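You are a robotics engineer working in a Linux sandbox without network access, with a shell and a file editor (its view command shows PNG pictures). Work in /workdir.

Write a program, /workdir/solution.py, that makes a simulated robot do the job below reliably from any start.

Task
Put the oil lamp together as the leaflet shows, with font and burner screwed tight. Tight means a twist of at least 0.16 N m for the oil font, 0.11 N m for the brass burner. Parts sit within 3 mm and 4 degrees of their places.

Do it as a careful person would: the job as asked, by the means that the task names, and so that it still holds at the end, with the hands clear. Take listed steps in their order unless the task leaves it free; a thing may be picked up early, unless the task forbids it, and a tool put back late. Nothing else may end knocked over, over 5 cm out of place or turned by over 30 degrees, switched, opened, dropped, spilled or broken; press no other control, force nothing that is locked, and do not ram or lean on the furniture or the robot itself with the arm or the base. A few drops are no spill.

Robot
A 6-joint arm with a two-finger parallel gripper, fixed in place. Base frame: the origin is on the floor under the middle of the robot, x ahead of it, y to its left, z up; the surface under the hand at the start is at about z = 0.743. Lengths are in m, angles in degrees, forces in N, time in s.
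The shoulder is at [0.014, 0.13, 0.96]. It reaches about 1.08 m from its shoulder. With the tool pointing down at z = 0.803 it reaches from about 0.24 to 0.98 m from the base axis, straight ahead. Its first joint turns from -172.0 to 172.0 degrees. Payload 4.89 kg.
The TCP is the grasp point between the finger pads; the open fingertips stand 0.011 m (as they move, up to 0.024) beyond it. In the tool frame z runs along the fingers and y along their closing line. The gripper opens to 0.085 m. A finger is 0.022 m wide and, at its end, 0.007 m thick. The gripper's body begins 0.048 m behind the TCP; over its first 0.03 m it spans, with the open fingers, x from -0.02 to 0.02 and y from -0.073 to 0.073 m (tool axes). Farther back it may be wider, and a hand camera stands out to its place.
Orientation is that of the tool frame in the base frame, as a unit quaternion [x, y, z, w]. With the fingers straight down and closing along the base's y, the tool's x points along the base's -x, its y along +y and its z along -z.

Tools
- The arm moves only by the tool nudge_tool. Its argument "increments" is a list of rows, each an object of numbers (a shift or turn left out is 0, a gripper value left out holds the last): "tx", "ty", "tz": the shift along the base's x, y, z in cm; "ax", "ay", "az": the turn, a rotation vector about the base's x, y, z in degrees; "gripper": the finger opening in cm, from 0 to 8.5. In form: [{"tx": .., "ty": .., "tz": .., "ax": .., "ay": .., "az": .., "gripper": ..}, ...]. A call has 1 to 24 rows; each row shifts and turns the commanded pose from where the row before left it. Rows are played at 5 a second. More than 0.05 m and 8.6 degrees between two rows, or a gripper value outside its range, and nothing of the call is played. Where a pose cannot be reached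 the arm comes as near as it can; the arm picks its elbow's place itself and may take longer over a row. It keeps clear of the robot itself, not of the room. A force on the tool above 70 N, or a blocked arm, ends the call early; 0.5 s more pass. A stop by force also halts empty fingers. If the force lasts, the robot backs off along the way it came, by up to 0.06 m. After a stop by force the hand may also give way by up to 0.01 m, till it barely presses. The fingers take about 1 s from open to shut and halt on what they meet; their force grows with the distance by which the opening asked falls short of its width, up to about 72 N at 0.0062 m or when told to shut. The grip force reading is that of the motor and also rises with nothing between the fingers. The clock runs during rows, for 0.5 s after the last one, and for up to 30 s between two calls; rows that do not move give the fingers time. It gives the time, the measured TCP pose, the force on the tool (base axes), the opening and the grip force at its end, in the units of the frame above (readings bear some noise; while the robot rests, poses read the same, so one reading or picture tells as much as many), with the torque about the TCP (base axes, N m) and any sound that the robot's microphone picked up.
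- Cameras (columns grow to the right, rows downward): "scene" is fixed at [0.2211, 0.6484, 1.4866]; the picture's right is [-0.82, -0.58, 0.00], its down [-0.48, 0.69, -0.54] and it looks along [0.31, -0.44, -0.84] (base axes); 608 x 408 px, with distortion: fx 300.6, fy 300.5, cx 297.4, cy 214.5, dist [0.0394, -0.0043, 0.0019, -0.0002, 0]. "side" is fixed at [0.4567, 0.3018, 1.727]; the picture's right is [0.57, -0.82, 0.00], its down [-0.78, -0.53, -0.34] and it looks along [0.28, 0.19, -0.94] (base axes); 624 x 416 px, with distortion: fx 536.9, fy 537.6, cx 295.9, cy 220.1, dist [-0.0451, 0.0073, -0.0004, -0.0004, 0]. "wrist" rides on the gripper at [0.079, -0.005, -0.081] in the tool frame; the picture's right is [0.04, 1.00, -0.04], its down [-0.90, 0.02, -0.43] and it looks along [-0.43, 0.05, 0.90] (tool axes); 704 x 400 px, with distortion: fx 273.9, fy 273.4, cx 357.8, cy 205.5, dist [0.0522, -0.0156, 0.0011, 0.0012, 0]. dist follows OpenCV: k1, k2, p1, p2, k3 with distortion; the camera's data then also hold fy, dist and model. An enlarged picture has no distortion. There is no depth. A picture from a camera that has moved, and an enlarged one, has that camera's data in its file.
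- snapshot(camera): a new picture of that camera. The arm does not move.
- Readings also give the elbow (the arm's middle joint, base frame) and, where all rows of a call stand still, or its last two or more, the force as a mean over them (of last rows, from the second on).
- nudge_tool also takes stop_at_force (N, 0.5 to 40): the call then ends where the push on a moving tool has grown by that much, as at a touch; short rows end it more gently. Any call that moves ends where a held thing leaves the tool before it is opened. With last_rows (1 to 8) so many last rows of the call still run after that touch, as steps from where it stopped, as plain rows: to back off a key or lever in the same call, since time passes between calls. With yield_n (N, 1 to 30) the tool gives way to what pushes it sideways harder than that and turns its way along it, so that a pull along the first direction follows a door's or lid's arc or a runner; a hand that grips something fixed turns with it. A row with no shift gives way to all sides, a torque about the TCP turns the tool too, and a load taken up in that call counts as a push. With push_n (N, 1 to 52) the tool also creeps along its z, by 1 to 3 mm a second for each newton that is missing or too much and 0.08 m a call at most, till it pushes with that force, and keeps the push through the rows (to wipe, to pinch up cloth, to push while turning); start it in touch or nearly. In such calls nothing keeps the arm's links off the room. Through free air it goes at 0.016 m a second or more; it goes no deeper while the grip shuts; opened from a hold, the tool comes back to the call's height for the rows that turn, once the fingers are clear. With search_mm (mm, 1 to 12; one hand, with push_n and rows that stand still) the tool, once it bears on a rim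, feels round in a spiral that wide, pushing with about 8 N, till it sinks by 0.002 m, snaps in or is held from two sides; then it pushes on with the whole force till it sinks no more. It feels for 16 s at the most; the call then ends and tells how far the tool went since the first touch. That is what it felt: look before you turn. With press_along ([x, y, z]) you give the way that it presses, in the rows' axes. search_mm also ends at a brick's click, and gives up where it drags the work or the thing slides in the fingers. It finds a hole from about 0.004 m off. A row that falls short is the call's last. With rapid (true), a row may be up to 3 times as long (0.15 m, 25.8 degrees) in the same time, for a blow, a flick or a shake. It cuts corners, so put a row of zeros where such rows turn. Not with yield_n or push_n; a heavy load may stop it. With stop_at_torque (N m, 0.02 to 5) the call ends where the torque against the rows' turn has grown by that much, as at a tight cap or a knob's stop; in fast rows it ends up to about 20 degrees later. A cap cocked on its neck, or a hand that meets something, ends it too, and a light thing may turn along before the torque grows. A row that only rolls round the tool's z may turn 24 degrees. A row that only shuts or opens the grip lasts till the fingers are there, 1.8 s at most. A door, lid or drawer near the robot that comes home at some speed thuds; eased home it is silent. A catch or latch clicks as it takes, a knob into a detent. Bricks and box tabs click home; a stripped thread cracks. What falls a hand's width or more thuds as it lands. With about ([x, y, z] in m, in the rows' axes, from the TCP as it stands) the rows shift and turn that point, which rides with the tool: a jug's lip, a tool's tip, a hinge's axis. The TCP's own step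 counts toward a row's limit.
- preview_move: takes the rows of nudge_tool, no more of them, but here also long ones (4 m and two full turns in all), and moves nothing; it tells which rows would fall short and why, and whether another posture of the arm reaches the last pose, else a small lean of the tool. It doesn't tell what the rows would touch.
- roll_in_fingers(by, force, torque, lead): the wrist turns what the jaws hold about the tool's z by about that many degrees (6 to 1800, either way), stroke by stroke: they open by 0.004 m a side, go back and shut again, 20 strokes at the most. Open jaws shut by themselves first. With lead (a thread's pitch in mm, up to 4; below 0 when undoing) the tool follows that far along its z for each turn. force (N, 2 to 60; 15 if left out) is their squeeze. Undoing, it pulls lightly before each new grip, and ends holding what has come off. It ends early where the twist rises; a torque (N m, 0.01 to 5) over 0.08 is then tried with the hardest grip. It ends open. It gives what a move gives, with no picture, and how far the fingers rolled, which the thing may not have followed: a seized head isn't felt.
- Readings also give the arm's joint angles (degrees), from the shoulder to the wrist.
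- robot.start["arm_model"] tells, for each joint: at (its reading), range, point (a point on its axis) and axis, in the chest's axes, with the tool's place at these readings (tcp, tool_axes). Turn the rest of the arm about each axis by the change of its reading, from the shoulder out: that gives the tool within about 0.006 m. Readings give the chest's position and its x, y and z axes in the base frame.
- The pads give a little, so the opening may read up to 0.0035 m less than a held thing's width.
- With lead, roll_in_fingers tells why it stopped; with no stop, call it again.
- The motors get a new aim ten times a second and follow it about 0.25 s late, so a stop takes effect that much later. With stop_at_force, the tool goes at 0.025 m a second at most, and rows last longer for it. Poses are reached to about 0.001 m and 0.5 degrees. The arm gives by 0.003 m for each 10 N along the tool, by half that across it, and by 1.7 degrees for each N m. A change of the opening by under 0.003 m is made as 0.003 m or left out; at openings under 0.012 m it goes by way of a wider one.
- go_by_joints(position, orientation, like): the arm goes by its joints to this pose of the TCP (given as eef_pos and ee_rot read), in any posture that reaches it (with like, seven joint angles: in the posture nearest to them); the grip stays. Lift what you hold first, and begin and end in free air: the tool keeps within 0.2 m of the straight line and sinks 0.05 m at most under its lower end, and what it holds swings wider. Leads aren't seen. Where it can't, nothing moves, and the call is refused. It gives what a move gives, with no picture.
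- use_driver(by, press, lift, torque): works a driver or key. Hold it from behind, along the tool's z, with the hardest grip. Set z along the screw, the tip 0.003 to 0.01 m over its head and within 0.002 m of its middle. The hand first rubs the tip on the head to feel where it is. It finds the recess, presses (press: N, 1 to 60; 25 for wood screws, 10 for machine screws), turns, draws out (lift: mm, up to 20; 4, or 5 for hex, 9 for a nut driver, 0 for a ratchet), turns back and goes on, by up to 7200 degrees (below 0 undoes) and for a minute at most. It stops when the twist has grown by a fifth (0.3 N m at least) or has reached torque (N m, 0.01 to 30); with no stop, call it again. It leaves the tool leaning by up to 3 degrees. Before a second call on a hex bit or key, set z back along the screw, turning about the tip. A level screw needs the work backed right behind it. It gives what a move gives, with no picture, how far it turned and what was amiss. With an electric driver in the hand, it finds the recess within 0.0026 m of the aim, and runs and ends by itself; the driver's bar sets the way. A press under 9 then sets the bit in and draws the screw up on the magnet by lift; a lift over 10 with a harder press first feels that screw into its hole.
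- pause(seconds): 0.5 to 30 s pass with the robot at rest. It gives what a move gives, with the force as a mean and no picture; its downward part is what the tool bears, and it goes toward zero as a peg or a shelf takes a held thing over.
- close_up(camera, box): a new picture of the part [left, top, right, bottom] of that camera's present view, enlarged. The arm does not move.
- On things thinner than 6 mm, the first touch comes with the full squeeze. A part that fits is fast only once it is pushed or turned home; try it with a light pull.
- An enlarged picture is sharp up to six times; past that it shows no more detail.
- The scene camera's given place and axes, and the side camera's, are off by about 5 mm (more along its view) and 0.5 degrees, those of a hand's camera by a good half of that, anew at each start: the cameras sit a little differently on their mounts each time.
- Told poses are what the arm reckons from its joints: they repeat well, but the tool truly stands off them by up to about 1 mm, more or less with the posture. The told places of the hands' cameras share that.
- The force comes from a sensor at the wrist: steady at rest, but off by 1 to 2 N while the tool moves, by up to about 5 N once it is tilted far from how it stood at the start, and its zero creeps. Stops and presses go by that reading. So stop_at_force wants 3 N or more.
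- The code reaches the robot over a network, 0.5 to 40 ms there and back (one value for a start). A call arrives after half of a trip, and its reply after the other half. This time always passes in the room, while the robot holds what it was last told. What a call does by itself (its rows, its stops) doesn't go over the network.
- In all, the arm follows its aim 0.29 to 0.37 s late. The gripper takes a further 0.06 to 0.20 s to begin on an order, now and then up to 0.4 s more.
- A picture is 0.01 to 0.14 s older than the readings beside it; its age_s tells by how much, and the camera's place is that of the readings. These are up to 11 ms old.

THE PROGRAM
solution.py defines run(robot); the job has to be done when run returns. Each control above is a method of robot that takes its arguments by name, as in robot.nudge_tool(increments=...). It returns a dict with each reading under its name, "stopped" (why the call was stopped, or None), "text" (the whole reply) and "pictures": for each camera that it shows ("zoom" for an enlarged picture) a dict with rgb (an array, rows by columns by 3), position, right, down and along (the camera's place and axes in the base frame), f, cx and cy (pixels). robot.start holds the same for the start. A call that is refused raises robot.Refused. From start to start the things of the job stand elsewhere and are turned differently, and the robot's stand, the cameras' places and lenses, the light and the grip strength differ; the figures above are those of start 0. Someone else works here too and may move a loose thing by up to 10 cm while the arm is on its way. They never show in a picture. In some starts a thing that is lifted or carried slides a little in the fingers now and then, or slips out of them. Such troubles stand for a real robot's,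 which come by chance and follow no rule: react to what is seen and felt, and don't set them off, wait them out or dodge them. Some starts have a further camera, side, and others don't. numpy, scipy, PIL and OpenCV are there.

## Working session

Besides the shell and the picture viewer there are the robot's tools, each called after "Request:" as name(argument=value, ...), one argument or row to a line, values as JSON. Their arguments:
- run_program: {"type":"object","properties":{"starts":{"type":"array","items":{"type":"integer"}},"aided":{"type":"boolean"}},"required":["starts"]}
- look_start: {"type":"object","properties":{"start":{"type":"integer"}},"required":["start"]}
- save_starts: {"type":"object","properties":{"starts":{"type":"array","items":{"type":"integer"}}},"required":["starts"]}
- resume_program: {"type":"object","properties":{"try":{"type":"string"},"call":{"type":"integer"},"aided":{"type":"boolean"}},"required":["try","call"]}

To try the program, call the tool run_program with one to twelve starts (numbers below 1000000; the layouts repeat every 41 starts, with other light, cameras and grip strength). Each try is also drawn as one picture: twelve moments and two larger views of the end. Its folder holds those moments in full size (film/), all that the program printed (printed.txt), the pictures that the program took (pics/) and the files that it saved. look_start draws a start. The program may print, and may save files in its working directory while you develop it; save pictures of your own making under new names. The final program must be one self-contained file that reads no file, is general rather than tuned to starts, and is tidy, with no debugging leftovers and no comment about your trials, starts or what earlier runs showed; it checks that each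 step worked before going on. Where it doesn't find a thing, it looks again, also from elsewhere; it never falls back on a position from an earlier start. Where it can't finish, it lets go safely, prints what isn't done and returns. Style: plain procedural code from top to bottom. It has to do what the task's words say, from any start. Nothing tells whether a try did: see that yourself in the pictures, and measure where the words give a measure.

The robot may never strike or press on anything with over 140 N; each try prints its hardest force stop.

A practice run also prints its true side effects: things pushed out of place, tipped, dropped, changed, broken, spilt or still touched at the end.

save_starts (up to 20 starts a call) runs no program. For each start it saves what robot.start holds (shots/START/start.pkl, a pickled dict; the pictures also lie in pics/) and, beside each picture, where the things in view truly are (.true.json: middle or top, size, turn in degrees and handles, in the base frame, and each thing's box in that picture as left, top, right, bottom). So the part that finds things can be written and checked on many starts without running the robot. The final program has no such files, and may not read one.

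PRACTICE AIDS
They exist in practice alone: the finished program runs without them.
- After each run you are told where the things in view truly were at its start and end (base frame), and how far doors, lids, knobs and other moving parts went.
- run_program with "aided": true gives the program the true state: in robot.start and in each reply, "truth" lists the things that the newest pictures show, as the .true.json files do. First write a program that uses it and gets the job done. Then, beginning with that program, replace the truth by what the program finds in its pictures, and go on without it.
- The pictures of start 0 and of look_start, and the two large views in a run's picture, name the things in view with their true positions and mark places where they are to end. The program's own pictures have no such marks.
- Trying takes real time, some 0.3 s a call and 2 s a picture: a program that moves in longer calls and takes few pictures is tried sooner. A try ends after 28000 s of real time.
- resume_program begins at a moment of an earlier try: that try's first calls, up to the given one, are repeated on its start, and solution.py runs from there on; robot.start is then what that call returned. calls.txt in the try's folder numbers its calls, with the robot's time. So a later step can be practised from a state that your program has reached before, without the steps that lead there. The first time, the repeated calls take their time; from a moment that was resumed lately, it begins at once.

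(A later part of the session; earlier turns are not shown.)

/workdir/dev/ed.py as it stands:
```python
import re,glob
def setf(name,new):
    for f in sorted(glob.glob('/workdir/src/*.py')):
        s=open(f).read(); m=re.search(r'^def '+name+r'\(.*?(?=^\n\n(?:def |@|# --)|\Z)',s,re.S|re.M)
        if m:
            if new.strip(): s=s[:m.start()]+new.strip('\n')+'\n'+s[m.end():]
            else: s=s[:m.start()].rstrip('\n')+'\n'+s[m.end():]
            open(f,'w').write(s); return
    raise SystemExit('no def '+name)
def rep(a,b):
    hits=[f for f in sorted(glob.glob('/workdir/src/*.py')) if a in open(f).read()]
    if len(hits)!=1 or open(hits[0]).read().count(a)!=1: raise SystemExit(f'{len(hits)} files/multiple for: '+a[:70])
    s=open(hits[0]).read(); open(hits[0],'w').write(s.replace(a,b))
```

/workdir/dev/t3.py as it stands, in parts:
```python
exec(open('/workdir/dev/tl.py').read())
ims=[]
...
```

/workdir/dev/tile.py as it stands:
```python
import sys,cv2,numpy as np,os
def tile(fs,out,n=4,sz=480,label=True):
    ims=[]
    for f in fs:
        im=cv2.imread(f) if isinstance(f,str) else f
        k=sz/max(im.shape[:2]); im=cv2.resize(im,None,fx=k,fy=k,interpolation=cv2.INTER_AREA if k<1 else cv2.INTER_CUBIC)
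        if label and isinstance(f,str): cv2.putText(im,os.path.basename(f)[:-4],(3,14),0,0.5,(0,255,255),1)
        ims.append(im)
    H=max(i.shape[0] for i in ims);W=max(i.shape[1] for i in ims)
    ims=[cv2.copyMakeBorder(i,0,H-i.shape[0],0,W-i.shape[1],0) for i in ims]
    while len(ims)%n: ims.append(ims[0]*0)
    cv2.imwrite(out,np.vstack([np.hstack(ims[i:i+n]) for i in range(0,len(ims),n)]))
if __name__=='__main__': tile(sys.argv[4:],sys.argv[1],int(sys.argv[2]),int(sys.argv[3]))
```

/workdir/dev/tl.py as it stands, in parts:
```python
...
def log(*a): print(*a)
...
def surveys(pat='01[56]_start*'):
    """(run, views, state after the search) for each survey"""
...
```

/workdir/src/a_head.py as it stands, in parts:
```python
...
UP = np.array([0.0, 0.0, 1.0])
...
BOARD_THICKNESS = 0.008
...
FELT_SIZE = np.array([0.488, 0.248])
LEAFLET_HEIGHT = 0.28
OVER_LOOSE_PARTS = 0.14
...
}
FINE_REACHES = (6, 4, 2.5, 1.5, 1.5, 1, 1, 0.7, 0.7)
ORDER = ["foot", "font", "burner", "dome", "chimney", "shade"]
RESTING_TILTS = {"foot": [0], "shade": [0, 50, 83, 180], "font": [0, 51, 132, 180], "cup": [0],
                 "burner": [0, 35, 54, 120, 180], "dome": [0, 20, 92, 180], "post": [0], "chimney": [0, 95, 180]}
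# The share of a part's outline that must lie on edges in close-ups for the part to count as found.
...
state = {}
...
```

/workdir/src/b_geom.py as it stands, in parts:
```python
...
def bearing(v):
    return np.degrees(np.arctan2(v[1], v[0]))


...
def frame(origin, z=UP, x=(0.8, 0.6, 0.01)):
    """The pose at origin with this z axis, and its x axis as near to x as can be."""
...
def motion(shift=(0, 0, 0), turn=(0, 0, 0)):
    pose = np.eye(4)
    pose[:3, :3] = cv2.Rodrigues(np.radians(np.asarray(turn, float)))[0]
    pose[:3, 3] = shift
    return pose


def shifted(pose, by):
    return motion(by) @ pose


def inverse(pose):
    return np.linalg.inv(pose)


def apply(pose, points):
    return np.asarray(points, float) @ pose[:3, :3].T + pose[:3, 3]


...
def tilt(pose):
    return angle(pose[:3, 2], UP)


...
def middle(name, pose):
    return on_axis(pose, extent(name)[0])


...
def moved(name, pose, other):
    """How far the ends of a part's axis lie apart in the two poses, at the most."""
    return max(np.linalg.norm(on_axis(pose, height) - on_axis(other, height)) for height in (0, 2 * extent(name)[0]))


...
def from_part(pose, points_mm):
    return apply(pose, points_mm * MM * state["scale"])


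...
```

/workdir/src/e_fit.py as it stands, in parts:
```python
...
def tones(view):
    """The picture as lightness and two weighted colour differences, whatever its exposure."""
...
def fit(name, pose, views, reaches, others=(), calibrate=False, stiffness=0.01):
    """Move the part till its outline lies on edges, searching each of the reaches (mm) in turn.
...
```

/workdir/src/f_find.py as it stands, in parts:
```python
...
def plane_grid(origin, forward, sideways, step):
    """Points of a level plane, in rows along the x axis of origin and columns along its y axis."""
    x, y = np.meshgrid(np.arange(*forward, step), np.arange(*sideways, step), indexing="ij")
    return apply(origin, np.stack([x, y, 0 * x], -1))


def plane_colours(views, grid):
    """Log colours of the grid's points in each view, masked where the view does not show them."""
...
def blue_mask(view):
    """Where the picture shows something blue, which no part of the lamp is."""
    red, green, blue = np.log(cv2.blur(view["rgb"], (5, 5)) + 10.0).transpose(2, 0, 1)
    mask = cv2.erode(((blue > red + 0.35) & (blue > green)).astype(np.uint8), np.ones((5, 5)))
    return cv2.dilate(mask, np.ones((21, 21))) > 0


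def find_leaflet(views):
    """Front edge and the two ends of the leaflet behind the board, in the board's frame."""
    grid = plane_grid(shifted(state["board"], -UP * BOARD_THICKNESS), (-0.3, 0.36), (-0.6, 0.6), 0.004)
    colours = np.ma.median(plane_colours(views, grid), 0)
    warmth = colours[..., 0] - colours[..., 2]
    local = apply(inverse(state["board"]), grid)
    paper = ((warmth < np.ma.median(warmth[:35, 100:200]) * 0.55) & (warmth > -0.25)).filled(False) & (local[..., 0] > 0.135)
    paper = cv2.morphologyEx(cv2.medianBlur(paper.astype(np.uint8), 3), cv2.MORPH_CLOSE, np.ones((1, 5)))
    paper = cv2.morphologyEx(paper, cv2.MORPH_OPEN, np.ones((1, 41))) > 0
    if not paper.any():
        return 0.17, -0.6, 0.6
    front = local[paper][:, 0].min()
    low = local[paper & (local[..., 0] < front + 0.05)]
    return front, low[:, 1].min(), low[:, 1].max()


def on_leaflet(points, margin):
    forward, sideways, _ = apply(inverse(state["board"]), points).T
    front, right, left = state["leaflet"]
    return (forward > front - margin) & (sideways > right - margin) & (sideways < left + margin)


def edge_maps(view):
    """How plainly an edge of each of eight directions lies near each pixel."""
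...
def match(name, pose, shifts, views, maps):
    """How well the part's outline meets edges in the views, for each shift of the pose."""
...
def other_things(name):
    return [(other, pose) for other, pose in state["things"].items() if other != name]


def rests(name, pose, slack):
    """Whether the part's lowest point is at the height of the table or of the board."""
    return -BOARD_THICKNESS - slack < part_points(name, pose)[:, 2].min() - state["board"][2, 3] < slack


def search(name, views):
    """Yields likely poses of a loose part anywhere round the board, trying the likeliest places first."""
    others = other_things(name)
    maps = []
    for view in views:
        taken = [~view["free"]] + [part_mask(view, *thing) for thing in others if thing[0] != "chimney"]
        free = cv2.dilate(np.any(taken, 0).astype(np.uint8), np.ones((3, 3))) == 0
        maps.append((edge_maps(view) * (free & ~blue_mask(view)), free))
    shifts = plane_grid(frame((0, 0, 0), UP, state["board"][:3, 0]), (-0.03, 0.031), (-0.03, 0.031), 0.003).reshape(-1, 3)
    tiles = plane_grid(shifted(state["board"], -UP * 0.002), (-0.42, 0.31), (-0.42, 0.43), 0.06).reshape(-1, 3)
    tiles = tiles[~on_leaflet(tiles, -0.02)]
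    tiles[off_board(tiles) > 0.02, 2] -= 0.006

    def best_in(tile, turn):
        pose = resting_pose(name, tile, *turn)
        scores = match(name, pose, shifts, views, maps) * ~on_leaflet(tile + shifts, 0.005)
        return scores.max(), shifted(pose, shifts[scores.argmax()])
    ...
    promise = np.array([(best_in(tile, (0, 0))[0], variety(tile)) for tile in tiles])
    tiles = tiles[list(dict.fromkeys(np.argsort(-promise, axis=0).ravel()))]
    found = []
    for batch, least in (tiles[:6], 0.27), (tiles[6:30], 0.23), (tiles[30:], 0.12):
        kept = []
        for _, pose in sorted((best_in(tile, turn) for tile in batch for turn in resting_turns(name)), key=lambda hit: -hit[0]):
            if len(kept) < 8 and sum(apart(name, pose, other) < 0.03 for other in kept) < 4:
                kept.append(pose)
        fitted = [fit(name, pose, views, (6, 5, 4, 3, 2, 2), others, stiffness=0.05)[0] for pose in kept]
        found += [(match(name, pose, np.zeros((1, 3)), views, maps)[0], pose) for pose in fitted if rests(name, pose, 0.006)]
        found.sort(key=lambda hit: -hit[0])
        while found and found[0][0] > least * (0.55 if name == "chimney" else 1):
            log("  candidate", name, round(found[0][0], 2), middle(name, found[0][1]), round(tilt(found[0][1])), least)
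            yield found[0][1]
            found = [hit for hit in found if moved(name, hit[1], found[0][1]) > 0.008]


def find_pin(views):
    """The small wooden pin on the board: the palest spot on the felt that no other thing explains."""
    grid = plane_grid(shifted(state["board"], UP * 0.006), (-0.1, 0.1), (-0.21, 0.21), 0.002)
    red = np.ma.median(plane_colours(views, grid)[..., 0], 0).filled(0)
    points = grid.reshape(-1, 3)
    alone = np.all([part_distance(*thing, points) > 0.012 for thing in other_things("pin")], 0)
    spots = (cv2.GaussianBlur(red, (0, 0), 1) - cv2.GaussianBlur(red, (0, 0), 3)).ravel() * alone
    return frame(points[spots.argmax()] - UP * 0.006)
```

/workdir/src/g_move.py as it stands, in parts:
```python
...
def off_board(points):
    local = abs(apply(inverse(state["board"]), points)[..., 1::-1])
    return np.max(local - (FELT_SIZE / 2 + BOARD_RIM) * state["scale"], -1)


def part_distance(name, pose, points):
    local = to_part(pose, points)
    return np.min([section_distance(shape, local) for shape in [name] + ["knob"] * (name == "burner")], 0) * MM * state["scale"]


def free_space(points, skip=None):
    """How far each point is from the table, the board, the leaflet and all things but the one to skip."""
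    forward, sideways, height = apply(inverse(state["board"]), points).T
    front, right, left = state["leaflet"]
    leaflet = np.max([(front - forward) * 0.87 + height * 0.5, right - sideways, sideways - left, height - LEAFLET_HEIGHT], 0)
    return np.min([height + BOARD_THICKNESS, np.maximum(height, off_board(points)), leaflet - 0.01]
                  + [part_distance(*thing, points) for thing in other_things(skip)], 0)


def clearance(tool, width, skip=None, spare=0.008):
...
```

View /tmp/o.png

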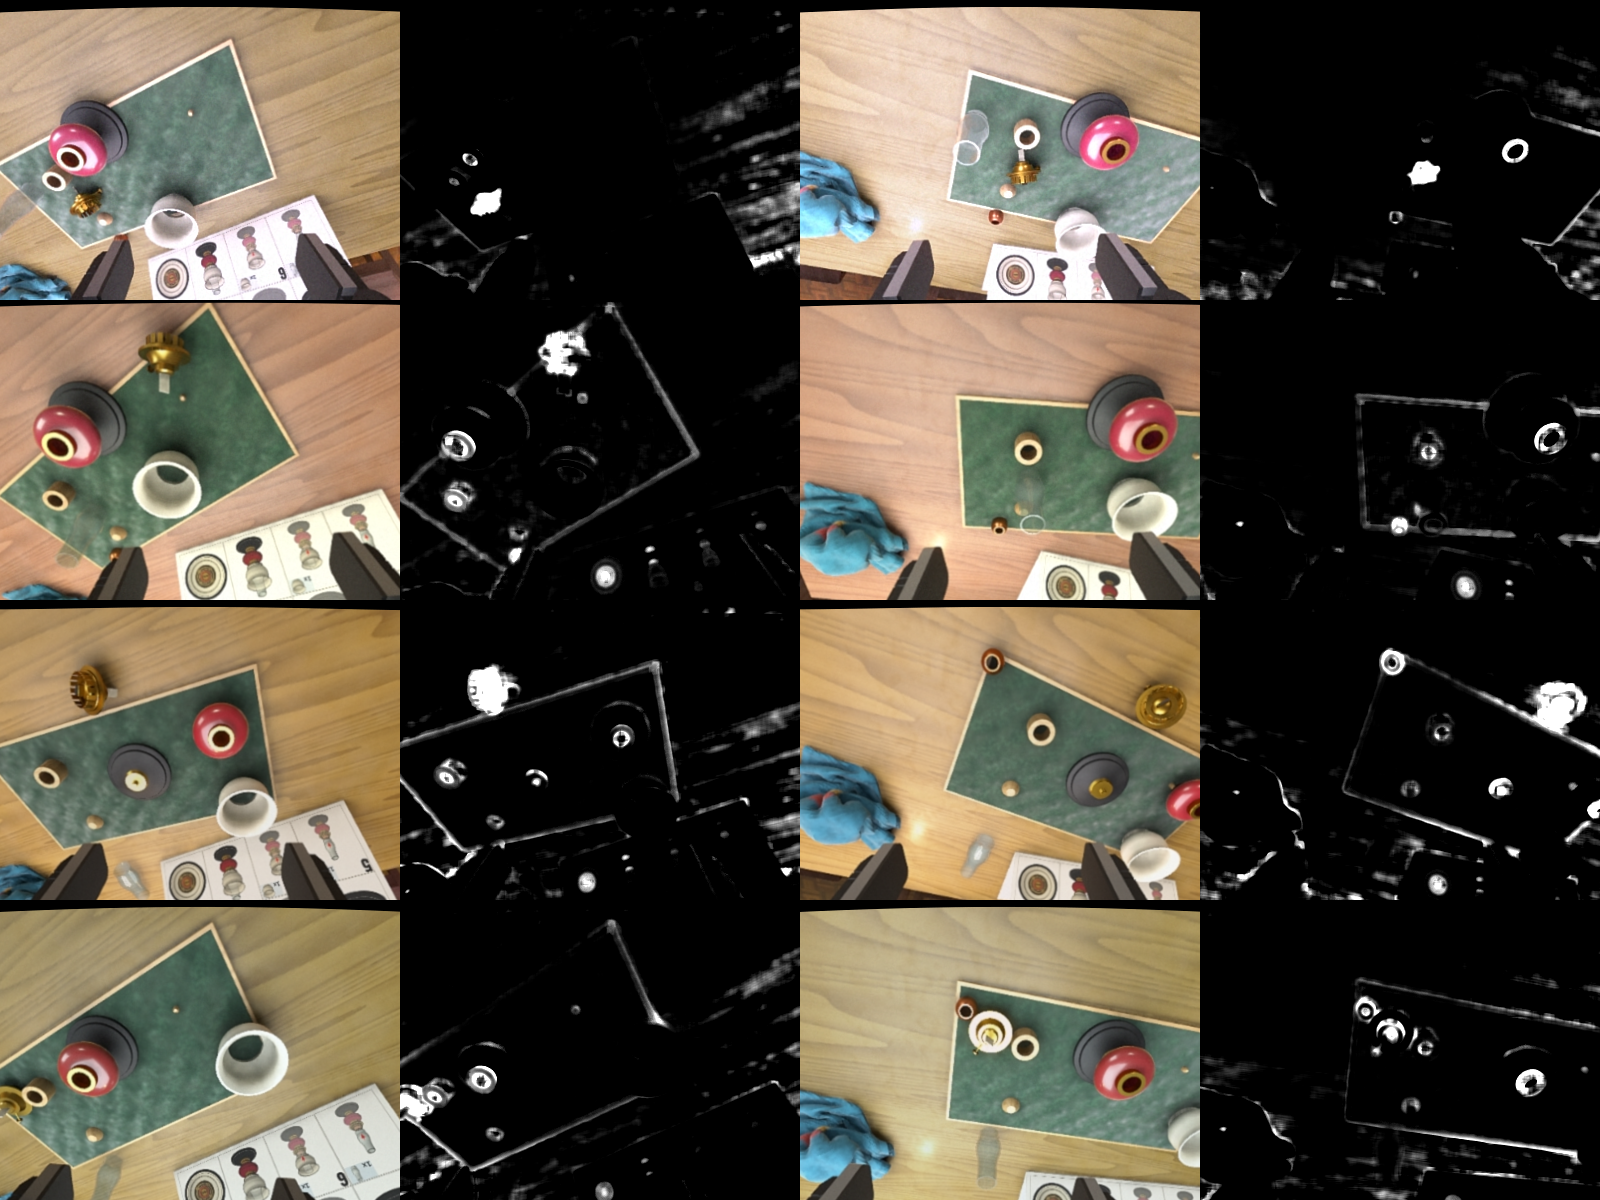

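```bash
cd /workdir && cp -r src src_bak016 && cat > /tmp/e.py <<'E'
exec(open('/workdir/dev/ed.py').read())
setf('find_leaflet','''
def brass_map(view):
    """How yellow and how glittering the picture is at each pixel, from 0 to 1."""
    _, green, blue = np.log(cv2.blur(view["rgb"], (3, 3)) + 10.0).transpose(2, 0, 1)
    light = tones(view)[..., 0]
    glitter = cv2.blur(abs(light - cv2.medianBlur(light, 5)), (7, 7))
    return np.interp(green - blue, (0.15, 0.4), (0, 1)) * np.interp(glitter, (0.012, 0.032), (0, 1))


def find_leaflet(views):
    """The frame at the middle of the leaflet's front edge, and half its width. Unseen, it counts as a wall behind the board."""
    table = shifted(state["board"], -UP * BOARD_THICKNESS)

    def warmth(origin, forward, sideways):
        colours = np.ma.median(plane_colours(views, plane_grid(origin, forward, sideways, 0.004)), 0)
        return colours[..., 0] - colours[..., 2]

    wood = np.ma.median(warmth(table, (-0.3, -0.16), (-0.2, 0.2)))
    edges = [(100, table @ motion((0.17, 0, 0)), 0.6)]
    for turn in range(-24, 25, 2):
        origin = table @ motion(turn=(0, 0, turn))
        behind = warmth(origin, (0.1, 0.38), (-0.7, 0.7))
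        paper = cv2.medianBlur(((behind < wood * 0.55) & (behind > -0.25)).filled(False).astype(np.uint8), 3)
        paper = cv2.morphologyEx(cv2.morphologyEx(paper, cv2.MORPH_CLOSE, np.ones((1, 5))), cv2.MORPH_OPEN, np.ones((1, 41)))
        widths = paper.sum(1, dtype=int)
        steps = widths[3:] + widths[2:-1] - widths[1:-2] - widths[:-3]
        if steps.max() > 0:
            right, left = np.flatnonzero(paper[steps.argmax():][:6].any(0))[[0, -1]] * 0.004 - 0.7
            edges.append((steps.max(), origin @ motion((0.104 + steps.argmax() * 0.004, (right + left) / 2, 0)), (left - right) / 2))
    return max(edges, key=lambda edge: edge[0])[1:]
''')
setf('on_leaflet','''
def on_leaflet(points, margin):
    edge, half_width = state["leaflet"]
    behind, sideways, _ = apply(inverse(edge), points).T
    return (behind > -margin) & (abs(sideways) < half_width + margin)
''')
setf('free_space','''
def free_space(points, skip=None):
    """How far each point is from the table, the board, the leaflet and all things but the one to skip."""
    edge, half_width = state["leaflet"]
    behind, sideways, height = apply(inverse(edge), points).T
    leaflet = np.max([height * 0.5 - behind * 0.87, abs(sideways) - half_width, height - LEAFLET_HEIGHT], 0)
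    return np.min([height, np.maximum(height - BOARD_THICKNESS, off_board(points)), leaflet - 0.01]
                  + [part_distance(*thing, points) for thing in other_things(skip)], 0)
''')
setf('find_pin','''
def find_rests(views):
    """The wooden rests that belong to the board, with the board whichever way round shows them best."""
    maps = [(edge_maps(view), view["free"]) for view in views]
    ways = [{name: frame(from_part(state["board"], sign * np.array(place))) for name, place in RESTS.items()} for sign in (1, -1)]
    return max(ways, key=lambda way: sum(match(*rest, np.zeros((1, 3)), views, maps)[0] for rest in way.items()))
''')
rep('''FINE_REACHES = (''','''RESTS = {"cup": (-60, -136, 0), "post": (70, -131, 0), "pin": (-60, 150, 0)}
FINE_REACHES = (''')
rep('''RESTING_TILTS = {"foot": [0], "shade": [0, 50, 83, 180], "font": [0, 51, 132, 180], "cup": [0],
                 "burner": [0, 35, 54, 120, 180], "dome": [0, 20, 92, 180], "post": [0], "chimney": [0, 95, 180]}''',
'''# How far a loose part may lean, with the ways that it lies most safely first.
RESTING_TILTS = {"foot": [0], "shade": [0, 180, 83, 50], "font": [0, 51, 132, 180], "burner": [55, 120, 180, 37, 0],
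                 "dome": [0, 92, 180, 20], "chimney": [0, 95, 180]}''')
E
python3 /tmp/e.py; cat > /tmp/a.py <<'E'
exec(open('/workdir/dev/tl.py').read())
ims=[]
for r,views in surveys():
    if not r.endswith('k001'): continue
    t=time.time(); state['leaflet']=edge,hw=find_leaflet(views); t=time.time()-t
    grid = plane_grid(shifted(state["board"], -UP * BOARD_THICKNESS), (-0.3, 0.36), (-0.6, 0.6), 0.004)
    colours = np.ma.median(plane_colours(views, grid), 0)
    im=(np.exp(colours.filled(0))-10).clip(0,255).astype('u1')[:,:,::-1].copy()
    q=apply(inverse(state['board'])@edge,[(.1,-hw,0),(0,-hw,0),(0,hw,0),(.1,hw,0)])
    cv2.polylines(im,[np.rint((q[:,1::-1]+[.6,.3])/.004).astype(np.int32)],False,(0,0,255))
    im=im[90:]
    cv2.putText(im,r,(2,10),0,0.35,(0,255,255))
    R=find_rests(views)
    print(r,'%.1f'%t,round(hw,3),[ (R[n]-state['things'][n])[:3,3].round(4) for n in R])
    ims.append(im)
tile(ims,'/tmp/o.png',3,500)
E
python3 /tmp/a.py
```

```text
015_start0:k001 0.7 0.486 [array([-0.0007,  0.0011, -0.0006]), array([-0.0026,  0.0005, -0.0002]), array([ 0.0001, -0.0042,  0.    ])]
015_start1:k001 0.5 0.334 [array([0.0011, 0.0015, 0.0004]), array([0.0001, 0.0012, 0.0004]), array([ 0.0012, -0.0004,  0.    ])]
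015_start11:k001 0.5 0.216 [array([-0.0045,  0.0013,  0.0012]), array([-0.0028,  0.002 ,  0.0006]), array([-0.008,  0.004,  0.   ])]
015_start2:k001 0.6 0.386 [array([-0.0005,  0.001 , -0.0004]), array([-0.0024, -0.0015,  0.0006]), array([-0.1462, -0.0271,  0.    ])]
015_start21:k001 0.6 0.214 [array([-0.0013,  0.0014,  0.0004]), array([-0.0018,  0.001 ,  0.0005]), array([-0.0677, -0.0638,  0.    ])]Traceback (most recent call last):
  File "/tmp/a.py", line 14, in <module>
    print(r,'%.1f'%t,round(hw,3),[ (R[n]-state['things'][n])[:3,3].round(4) for n in R])
                                         ~~~~~~~~~~~~~~~^^^
KeyError: 'pin'
```

View /tmp/o.png

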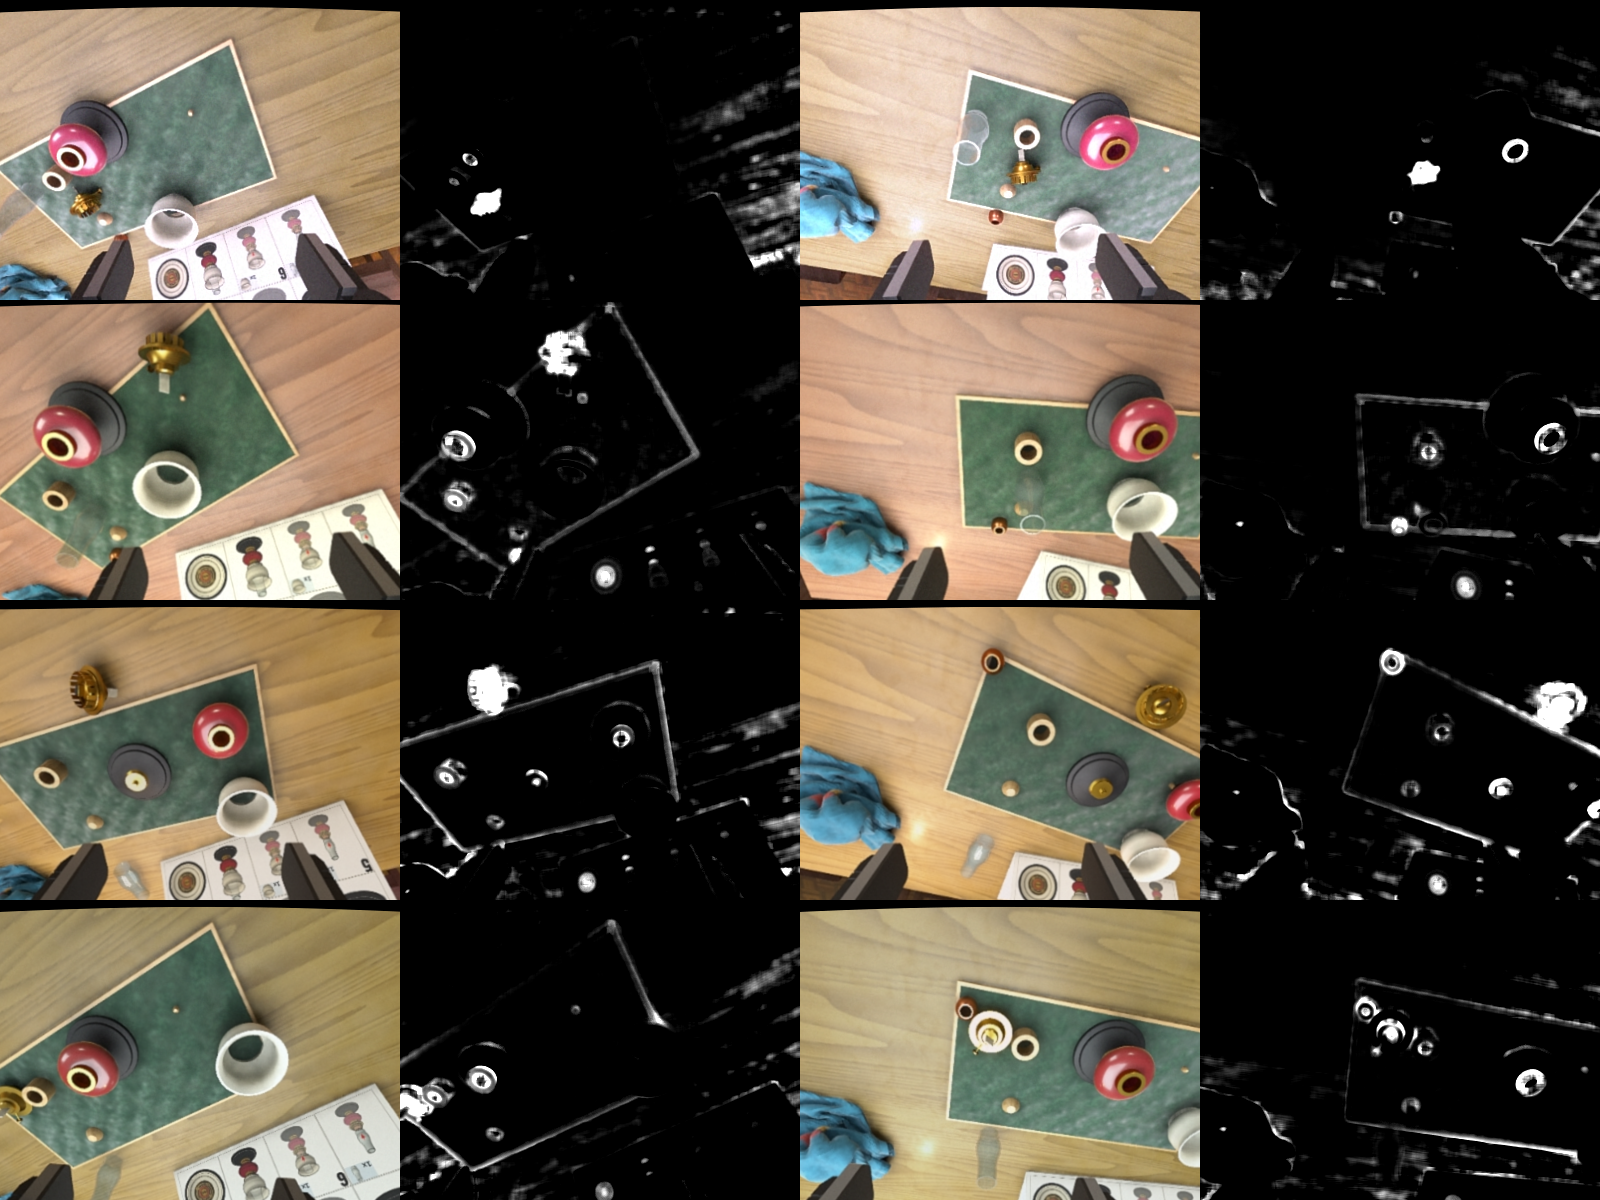

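```bash
cd /workdir && cat > /tmp/e.py <<'E'
exec(open('/workdir/dev/ed.py').read())
setf('find_leaflet','''
def find_leaflet(views):
    """The frame at the middle of the leaflet's front edge, and half its width. Unseen, it counts as a wall behind the board."""
    def warmth(grid):
        colours = np.ma.median(plane_colours(views, grid), 0)
        return colours[..., 0] - colours[..., 2]

    table = shifted(state["board"], -UP * BOARD_THICKNESS)
    wood = np.ma.median(warmth(plane_grid(table, (-0.3, -0.16), (-0.2, 0.2), 0.004)))
    edges = [(0.8, table @ motion((0.17, 0, 0)), 0.6)]
    for turn in range(-24, 25):
        origin = table @ motion(turn=(0, 0, turn))
        grid = plane_grid(origin, (0.1, 0.38), (-0.7, 0.7), 0.004)
        paper = (abs(warmth(grid) - 0.25 * wood + 0.15) < 0.3 * wood + 0.15).filled(False).astype(np.float32)
        step = cv2.blur(paper[3:] + paper[2:-1] - paper[1:-2] - paper[:-3], (int(LEAFLET_WIDTH / 0.004), 1))
        edges.append((step.max(), frame(grid[1:].reshape(-1, 3)[step.argmax()], UP, origin[:3, 0]), LEAFLET_WIDTH / 2))
    log("leaflet", max(e[0] for e in edges))
    return max(edges, key=lambda edge: edge[0])[1:]
''')
rep('LEAFLET_HEIGHT = 0.28','LEAFLET_WIDTH = 0.44\nLEAFLET_HEIGHT = 0.28')
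E
python3 /tmp/e.py; sed -i "s/for n in R\])/for n in R if n in state['things']])/" /tmp/a.py; python3 /tmp/a.py | paste - - | cut -c1-170
```

```text
leaflet 1.7636364	015_start0:k001 1.1 0.22 [array([-0.0007,  0.0011, -0.0006]), array([-0.0026,  0.0005, -0.0002]), array([ 0.0001, -0.0042,  0.    ])]
leaflet 1.709091	015_start1:k001 0.9 0.22 [array([0.0011, 0.0015, 0.0004]), array([0.0001, 0.0012, 0.0004]), array([ 0.0012, -0.0004,  0.    ])]
leaflet 1.8545455	015_start11:k001 1.0 0.22 [array([-0.0045,  0.0013,  0.0012]), array([-0.0028,  0.002 ,  0.0006]), array([-0.008,  0.004,  0.   ])]
leaflet 1.6272727	015_start2:k001 1.0 0.22 [array([-0.0005,  0.001 , -0.0004]), array([-0.0024, -0.0015,  0.0006]), array([-0.1462, -0.0271,  0.    ])]
leaflet 1.5727273	015_start21:k001 1.0 0.22 [array([-0.0013,  0.0014,  0.0004]), array([-0.0018,  0.001 ,  0.0005]), array([-0.0677, -0.0638,  0.    ])]
leaflet 1.7545455	015_start26:k001 1.1 0.22 [array([ 0.0009, -0.003 ,  0.0001]), array([-0.0003, -0.0036,  0.0002])]
leaflet 1.8727273	015_start3:k001 1.1 0.22 [array([-0.0006, -0.0026, -0.0001]), array([-0.0004, -0.0028, -0.0003]), array([-0.0008, -0.0012,  0.    ])]
leaflet 1.6818181	015_start4:k001 1.1 0.22 [array([-0.0001,  0.0014, -0.0001]), array([-0.0009,  0.0008, -0.0001]), array([-0.0008, -0.001 ,  0.    ])]
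leaflet 1.8181819	015_start5:k001 1.1 0.22 [array([ 0.001 ,  0.0016, -0.0004]), array([ 0.0004,  0.0002, -0.0002]), array([-0.2316,  0.2638,  0.    ])]
leaflet 1.7636364	015_start9:k001 1.1 0.22 [array([ 0.0008, -0.0014,  0.0002]), array([-0.0002, -0.0013,  0.    ]), array([ 0.0001, -0.0031,  0.    ])]
leaflet 1.6818181	016_start11:k001 1.1 0.22 [array([ 0.0009,  0.0017, -0.0001]), array([ 0.0012,  0.0006, -0.0002]), array([ 0., -0.,  0.])]
leaflet 1.9272727	016_start13:k001 1.1 0.22 [array([ 0.0002,  0.0007, -0.0009]), array([-0.0004,  0.0008, -0.0008]), array([0.0002, 0.0007, 0.    ])]
leaflet 1.7727273	016_start20:k001 1.1 0.22 [array([0.0013, 0.0007, 0.    ]), array([0.0007, 0.0007, 0.0001]), array([-0.1881,  0.2317,  0.    ])]
leaflet 1.8090909	016_start26:k001 1.1 0.22 [array([0.0005, 0.0001, 0.    ]), array([-0.0019, -0.0004,  0.0005]), array([-0.    ,  0.0009,  0.    ])]
leaflet 1.7545455	016_start28:k001 1.1 0.22 [array([ 0.0007, -0.0005, -0.0006]), array([-0.0003, -0.0007, -0.001 ]), array([-0.2008,  0.1881,  0.    ])]
leaflet 1.5636364	016_start3:k001 1.1 0.22 [array([ 0.0007, -0.001 , -0.    ]), array([ 0.0002, -0.0016,  0.0002]), array([ 0.0018, -0.001 ,  0.    ])]
leaflet 1.9454546	016_start37:k001 1.1 0.22 [array([-0.0002,  0.0009,  0.0001]), array([-0.0006, -0.0003, -0.    ]), array([-0.0004,  0.0006,  0.    ])]
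leaflet 1.9363636	016_start4:k001 1.1 0.22 [array([-0.0004,  0.0006, -0.0005]), array([-0.0006, -0.    , -0.0003]), array([-0.0023, -0.0027,  0.    ])]
leaflet 1.5	016_start5:k001 1.2 0.22 [array([ 0.003 ,  0.0006, -0.0006]), array([ 0.0026, -0.0002, -0.0004]), array([-0.0104, -0.0696,  0.    ])]
leaflet 1.6727272	016_start6:k001 1.1 0.22 [array([-0.0006, -0.0016,  0.0009]), array([-0.0008, -0.0029,  0.0007]), array([ 0.0002, -0.0038,  0.    ])]
leaflet 1.3	016_start7:k001 1.1 0.22 [array([ 0.0016,  0.0012, -0.0003]), array([-0.0003,  0.0018,  0.0006]), array([-0.196 ,  0.2276,  0.    ])]
leaflet 1.6727272	016_start8:k001 1.1 0.22 [array([ 0.0003, -0.0009, -0.0005]), array([ 0.0002, -0.0017, -0.0006]), array([ 0.002 , -0.0026,  0.    ])]
```

View /tmp/o.png

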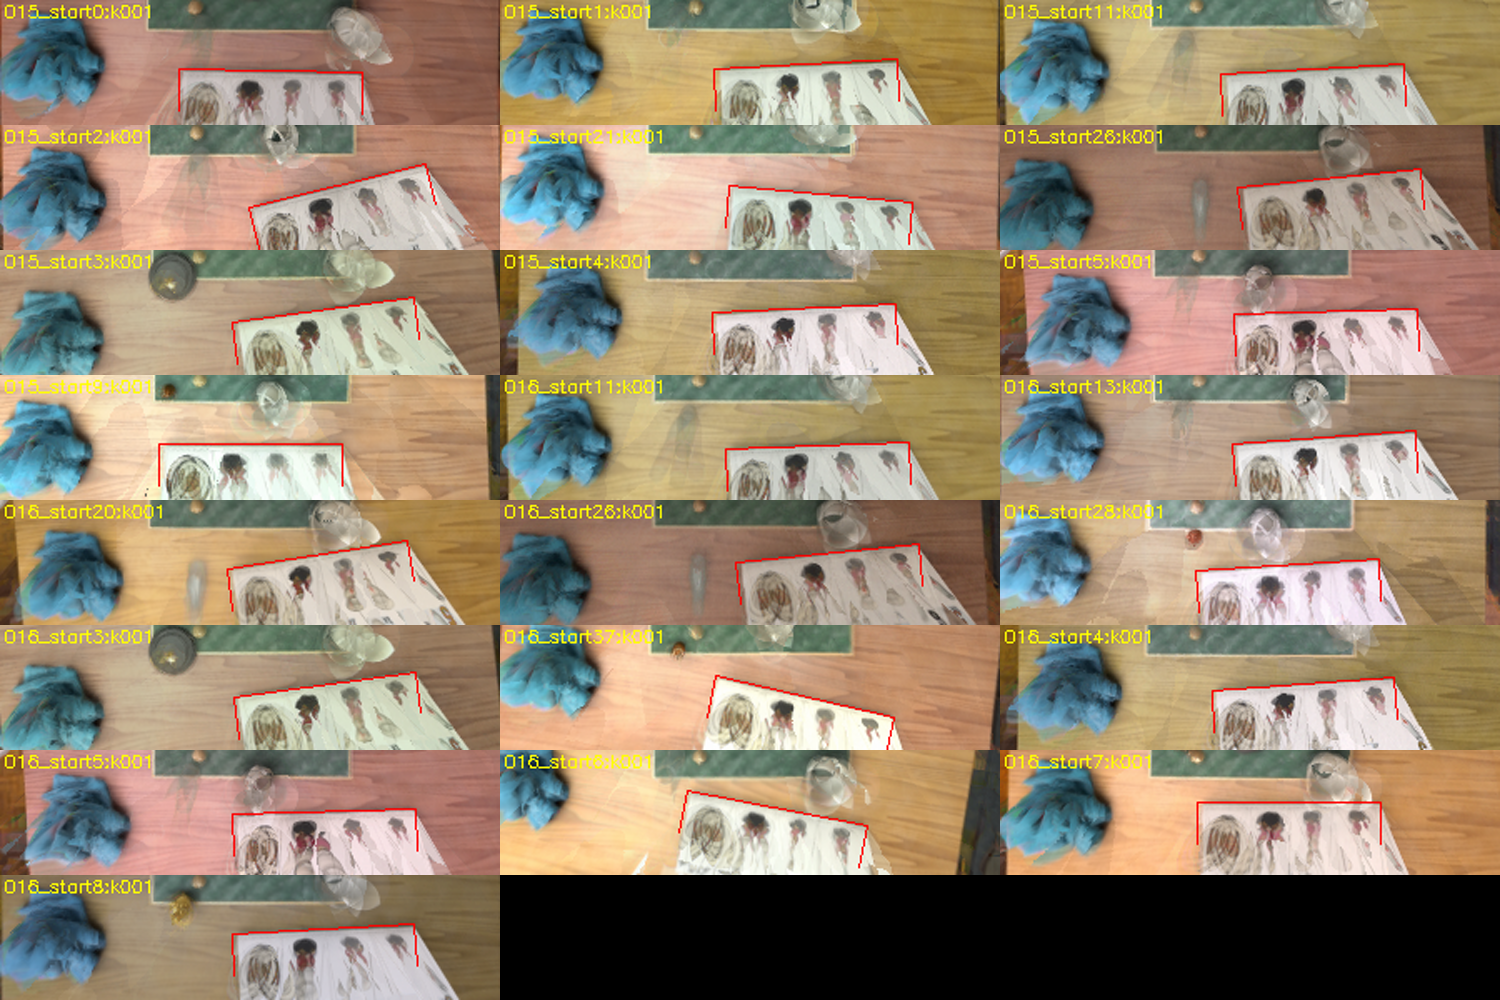

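```bash
cd /workdir && cat > /tmp/e.py <<'E'
exec(open('/workdir/dev/ed.py').read())
rep('''        paper = (abs(warmth(grid) - 0.25 * wood + 0.15) < 0.3 * wood + 0.15).filled(False).astype(np.float32)
''','''        behind = warmth(grid).filled(wood)
        paper = np.float32((behind > -0.3) & (behind < 0.55 * wood))
''')
rep('''    log("leaflet", max(e[0] for e in edges))
''','')
rep('''for thing in others if thing[0] != "chimney"]''','''for thing in others if thing[0] not in ("chimney", "post")]''')
rep('''        maps.append((edge_maps(view) * (free & ~blue_mask(view)), free))
''','''        signs = edge_maps(view) + (0.25 * brass_map(view) if name == "burner" else 0)
        maps.append((signs * (free & ~blue_mask(view)), free))
''')
rep('''        fitted = [fit(name, pose, views, (6, 5, 4, 3, 2, 2), others, stiffness=0.05)[0] for pose in kept]
        found += [(match(name, pose, np.zeros((1, 3)), views, maps)[0], pose) for pose in fitted if rests(name, pose, 0.006)]
''','''        fitted = [fit(name, pose, views, (6, 5, 4, 3, 2, 2), others, stiffness=0.05) for pose in kept]
        found += [(match(name, pose, np.zeros((1, 3)), views, maps)[0], pose, share) for pose, share in fitted if rests(name, pose, 0.006)]
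        state["dbg"] = found
''')
E
python3 /tmp/e.py; cat > /tmp/a.py <<'E'
exec(open('/workdir/dev/tl.py').read())
log=lambda *a:None
name=sys.argv[1]
for r,views in surveys(sys.argv[2]):
    state['leaflet']=find_leaflet(views); true=state['things'].get(name)
    if true is not None and not rests(name,true,.01): continue
    before=list(RESTING_TILTS)[:list(RESTING_TILTS).index(name)]
    state['things']={k:v for k,v in state['things'].items() if k!=name and (k in before or not r.endswith('k001'))}|find_rests(views)
    t=time.time(); g=search(name,views); p=next(g,None)
    print(r,'%.0fs'%(time.time()-t),*['| %.2f %.2f t%.0f a%.0f %s'%(m,s,tilt(p),bearing(p[:3,2]),'d%.0f'%(moved(name,p,true)*1e3) if true is not None else middle(name,p)[:2].round(3)) for m,p,s in state['dbg'][:5]],flush=True)
E
(python3 /tmp/a.py burner '015_start*' > /tmp/1.txt &  python3 /tmp/a.py burner '016_start*' > /tmp/2.txt; wait); cat /tmp/1.txt /tmp/2.txt
```

```text
015_start0:k001 9s | 0.45 0.51 t39 a-121 d3 | 0.45 0.51 t40 a-121 d3 | 0.45 0.51 t39 a-120 d3 | 0.45 0.51 t39 a-120 d3 | 0.30 0.26 t33 a40 d54
015_start1:k001 9s | 0.48 0.55 t1 a-32 d3 | 0.48 0.57 t1 a-114 d3 | 0.43 0.37 t32 a-174 d25 | 0.42 0.37 t31 a-169 d24 | 0.28 0.24 t47 a-152 d47
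015_start1:k016 8s | 0.47 0.56 t1 a-109 d2 | 0.42 0.37 t35 a-176 d28 | 0.41 0.37 t32 a-165 d25 | 0.39 0.33 t34 a135 d30 | 0.29 0.23 t48 a-149 d46
015_start1:k026 8s | 0.47 0.56 t1 a-83 d3 | 0.43 0.37 t32 a-174 d26 | 0.42 0.38 t30 a-156 d24 | 0.41 0.37 t29 a-144 d24 | 0.30 0.25 t47 a-152 d46
015_start11:k001 8s | 0.42 0.52 t1 a-29 d2 | 0.39 0.35 t34 a-177 d28 | 0.38 0.36 t33 a-161 d27 | 0.37 0.35 t34 a160 d30 | 0.31 0.29 t31 a33 d29
015_start11:k059 8s | 0.42 0.52 t1 a-22 d1 | 0.39 0.37 t31 a-166 d25 | 0.37 0.36 t32 a132 d26 | 0.37 0.34 t37 a162 d32 | 0.25 0.20 t51 a1 d45
015_start2:k001 8s | 0.48 0.63 t1 a-158 d4 | 0.42 0.36 t34 a140 d30 | 0.42 0.38 t30 a114 d25 | 0.41 0.42 t25 a-167 d24 | 0.30 0.26 t36 a-21 d38
015_start21:k001 9s | 0.46 0.57 t0 a-154 d3 | 0.46 0.57 t0 a-154 d3 | 0.41 0.36 t38 a-164 d31 | 0.38 0.35 t44 a-174 d36 | 0.33 0.30 t30 a41 d27
015_start26:k001 8s | 0.48 0.56 t1 a-111 d2 | 0.44 0.40 t25 a-168 d19 | 0.43 0.38 t30 a-171 d24 | 0.43 0.39 t29 a-112 d23 | 0.32 0.27 t50 a-30 d40
015_start3:k001 9s | 0.44 0.58 t1 a-89 d2 | 0.42 0.42 t33 a-168 d26 | 0.40 0.42 t29 a-143 d23 | 0.39 0.38 t34 a-115 d26 | 0.30 0.26 t51 a89 d41
015_start4:k001 8s | 0.47 0.61 t1 a-30 d3 | 0.39 0.37 t27 a149 d21 | 0.37 0.37 t30 a-173 d33 | 0.36 0.33 t39 a129 d34 | 0.32 0.27 t32 a-1 d29
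015_start4:k019 9s | 0.47 0.60 t1 a-1 d3 | 0.41 0.39 t30 a-180 d24 | 0.36 0.33 t39 a131 d34 | 0.36 0.35 t37 a172 d38 | 0.33 0.30 t28 a17 d24
015_start5:k001 9s | 0.44 0.62 t1 a-24 d4 | 0.44 0.62 t1 a-27 d4 | 0.38 0.41 t32 a177 d24 | 0.37 0.39 t32 a114 d24 | 0.26 0.26 t57 a-125 d49
015_start9:k001 9s | 0.37 0.54 t1 a-42 d2 | 0.33 0.38 t34 a-167 d27 | 0.33 0.37 t38 a109 d31 | 0.32 0.35 t39 a-180 d31 | 0.23 0.26 t51 a-56 d39
016_start11:k001 9s | 0.43 0.56 t2 a-176 d2 | 0.43 0.56 t2 a-176 d2 | 0.38 0.35 t30 a-170 d27 | 0.37 0.35 t37 a163 d31 | 0.26 0.24 t51 a-1 d44
016_start11:k028 9s | 0.39 0.58 t179 a-158 d1 | 0.35 0.28 t8 a90 d67 | 0.34 0.29 t36 a-165 d62 | 0.33 0.29 t38 a-176 d61 | 0.26 0.21 t38 a39 d81
016_start13:k001 8s | 0.44 0.46 t42 a-72 d2 | 0.43 0.46 t42 a-72 d2 | 0.43 0.46 t42 a-72 d2 | 0.43 0.46 t41 a-73 d2 | 0.25 0.18 t55 a127 d65
016_start20:k001 8s | 0.46 0.49 t39 a-90 d2 | 0.45 0.49 t39 a-91 d2 | 0.45 0.47 t37 a-95 d3 | 0.42 0.37 t39 a-70 d11 | 0.28 0.20 t50 a106 d66
016_start26:k001 8s | 0.47 0.48 t2 a-140 d3 | 0.43 0.39 t23 a-145 d20 | 0.42 0.36 t31 a-170 d25 | 0.42 0.38 t28 a-107 d22 | 0.31 0.24 t49 a-23 d41
016_start28:k001 31s | 0.24 0.32 t59 a60 [0.796 0.351] | 0.24 0.18 t31 a107 [0.802 0.356] | 0.24 0.19 t63 a-135 [0.814 0.375] | 0.24 0.18 t36 a71 [0.795 0.355] | 0.23 0.19 t56 a-138 [0.815 0.375]
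016_start28:k023 33s | 0.24 0.32 t59 a60 [0.796 0.351] | 0.23 0.15 t33 a104 [0.8   0.355] | 0.23 0.18 t57 a-132 [0.813 0.376] | 0.23 0.21 t174 a-36 [0.798 0.358] | 0.22 0.21 t122 a50 [0.795 0.357]
016_start28:k034 34s | 0.25 0.23 t52 a69 [0.797 0.35 ] | 0.25 0.33 t59 a60 [0.796 0.351] | 0.24 0.17 t32 a103 [0.8   0.355] | 0.23 0.19 t59 a-136 [0.813 0.375] | 0.22 0.21 t173 a-35 [0.797 0.356]
016_start3:k001 9s | 0.45 0.57 t1 a-98 d2 | 0.42 0.42 t30 a-169 d22 | 0.42 0.41 t28 a-176 d21 | 0.41 0.41 t32 a-150 d25 | 0.32 0.30 t44 a89 d38
016_start37:k001 9s | 0.46 0.51 t1 a-32 d3 | 0.43 0.38 t22 a176 d17 | 0.41 0.36 t30 a-154 d24 | 0.41 0.38 t26 a-149 d20 | 0.33 0.27 t28 a25 d25
016_start37:k024 10s | 0.42 0.50 t178 a9 d3 | 0.42 0.50 t178 a15 d3 | 0.36 0.26 t4 a103 d70 | 0.31 0.24 t38 a175 d63 | 0.30 0.21 t29 a15 d77
016_start37:k037 9s | 0.29 0.30 t115 a-171 [0.564 0.499] | 0.29 0.30 t115 a-170 [0.565 0.499] | 0.22 0.20 t115 a-158 [0.566 0.494] | 0.22 0.16 t48 a-3 [0.536 0.502] | 0.21 0.13 t41 a-8 [0.539 0.495]
016_start4:k001 9s | 0.47 0.59 t1 a4 d2 | 0.38 0.35 t31 a127 d26 | 0.36 0.35 t35 a179 d34 | 0.35 0.35 t39 a173 d37 | 0.31 0.28 t33 a-11 d29
016_start5:k001 9s | 0.43 0.55 t1 a-23 d3 | 0.43 0.55 t1 a-23 d3 | 0.36 0.37 t27 a108 d22 | 0.35 0.35 t41 a-171 d31 | 0.23 0.23 t51 a-142 d51
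016_start6:k001 9s | 0.42 0.49 t2 a-132 d3 | 0.40 0.37 t33 a-172 d26 | 0.40 0.37 t31 a-169 d24 | 0.38 0.37 t40 a168 d33 | 0.26 0.21 t36 a18 d31
016_start7:k001 11s | 0.39 0.37 t55 a98 d2 | 0.37 0.25 t48 a101 d6 | 0.35 0.25 t48 a83 d14 | 0.35 0.22 t41 a109 d11 | 0.24 0.13 t36 a-5 d67
016_start7:k035 11s | 0.37 0.35 t53 a103 d3 | 0.37 0.37 t55 a102 d3 | 0.32 0.20 t39 a114 d12 | 0.30 0.23 t41 a101 d8 | 0.27 0.21 t118 a-56 d89
016_start8:k001 10s | 0.43 0.49 t30 a-123 d3 | 0.43 0.49 t29 a-124 d3 | 0.43 0.41 t35 a-152 d11 | 0.41 0.38 t53 a-175 d29 | 0.34 0.24 t37 a-177 d28
```

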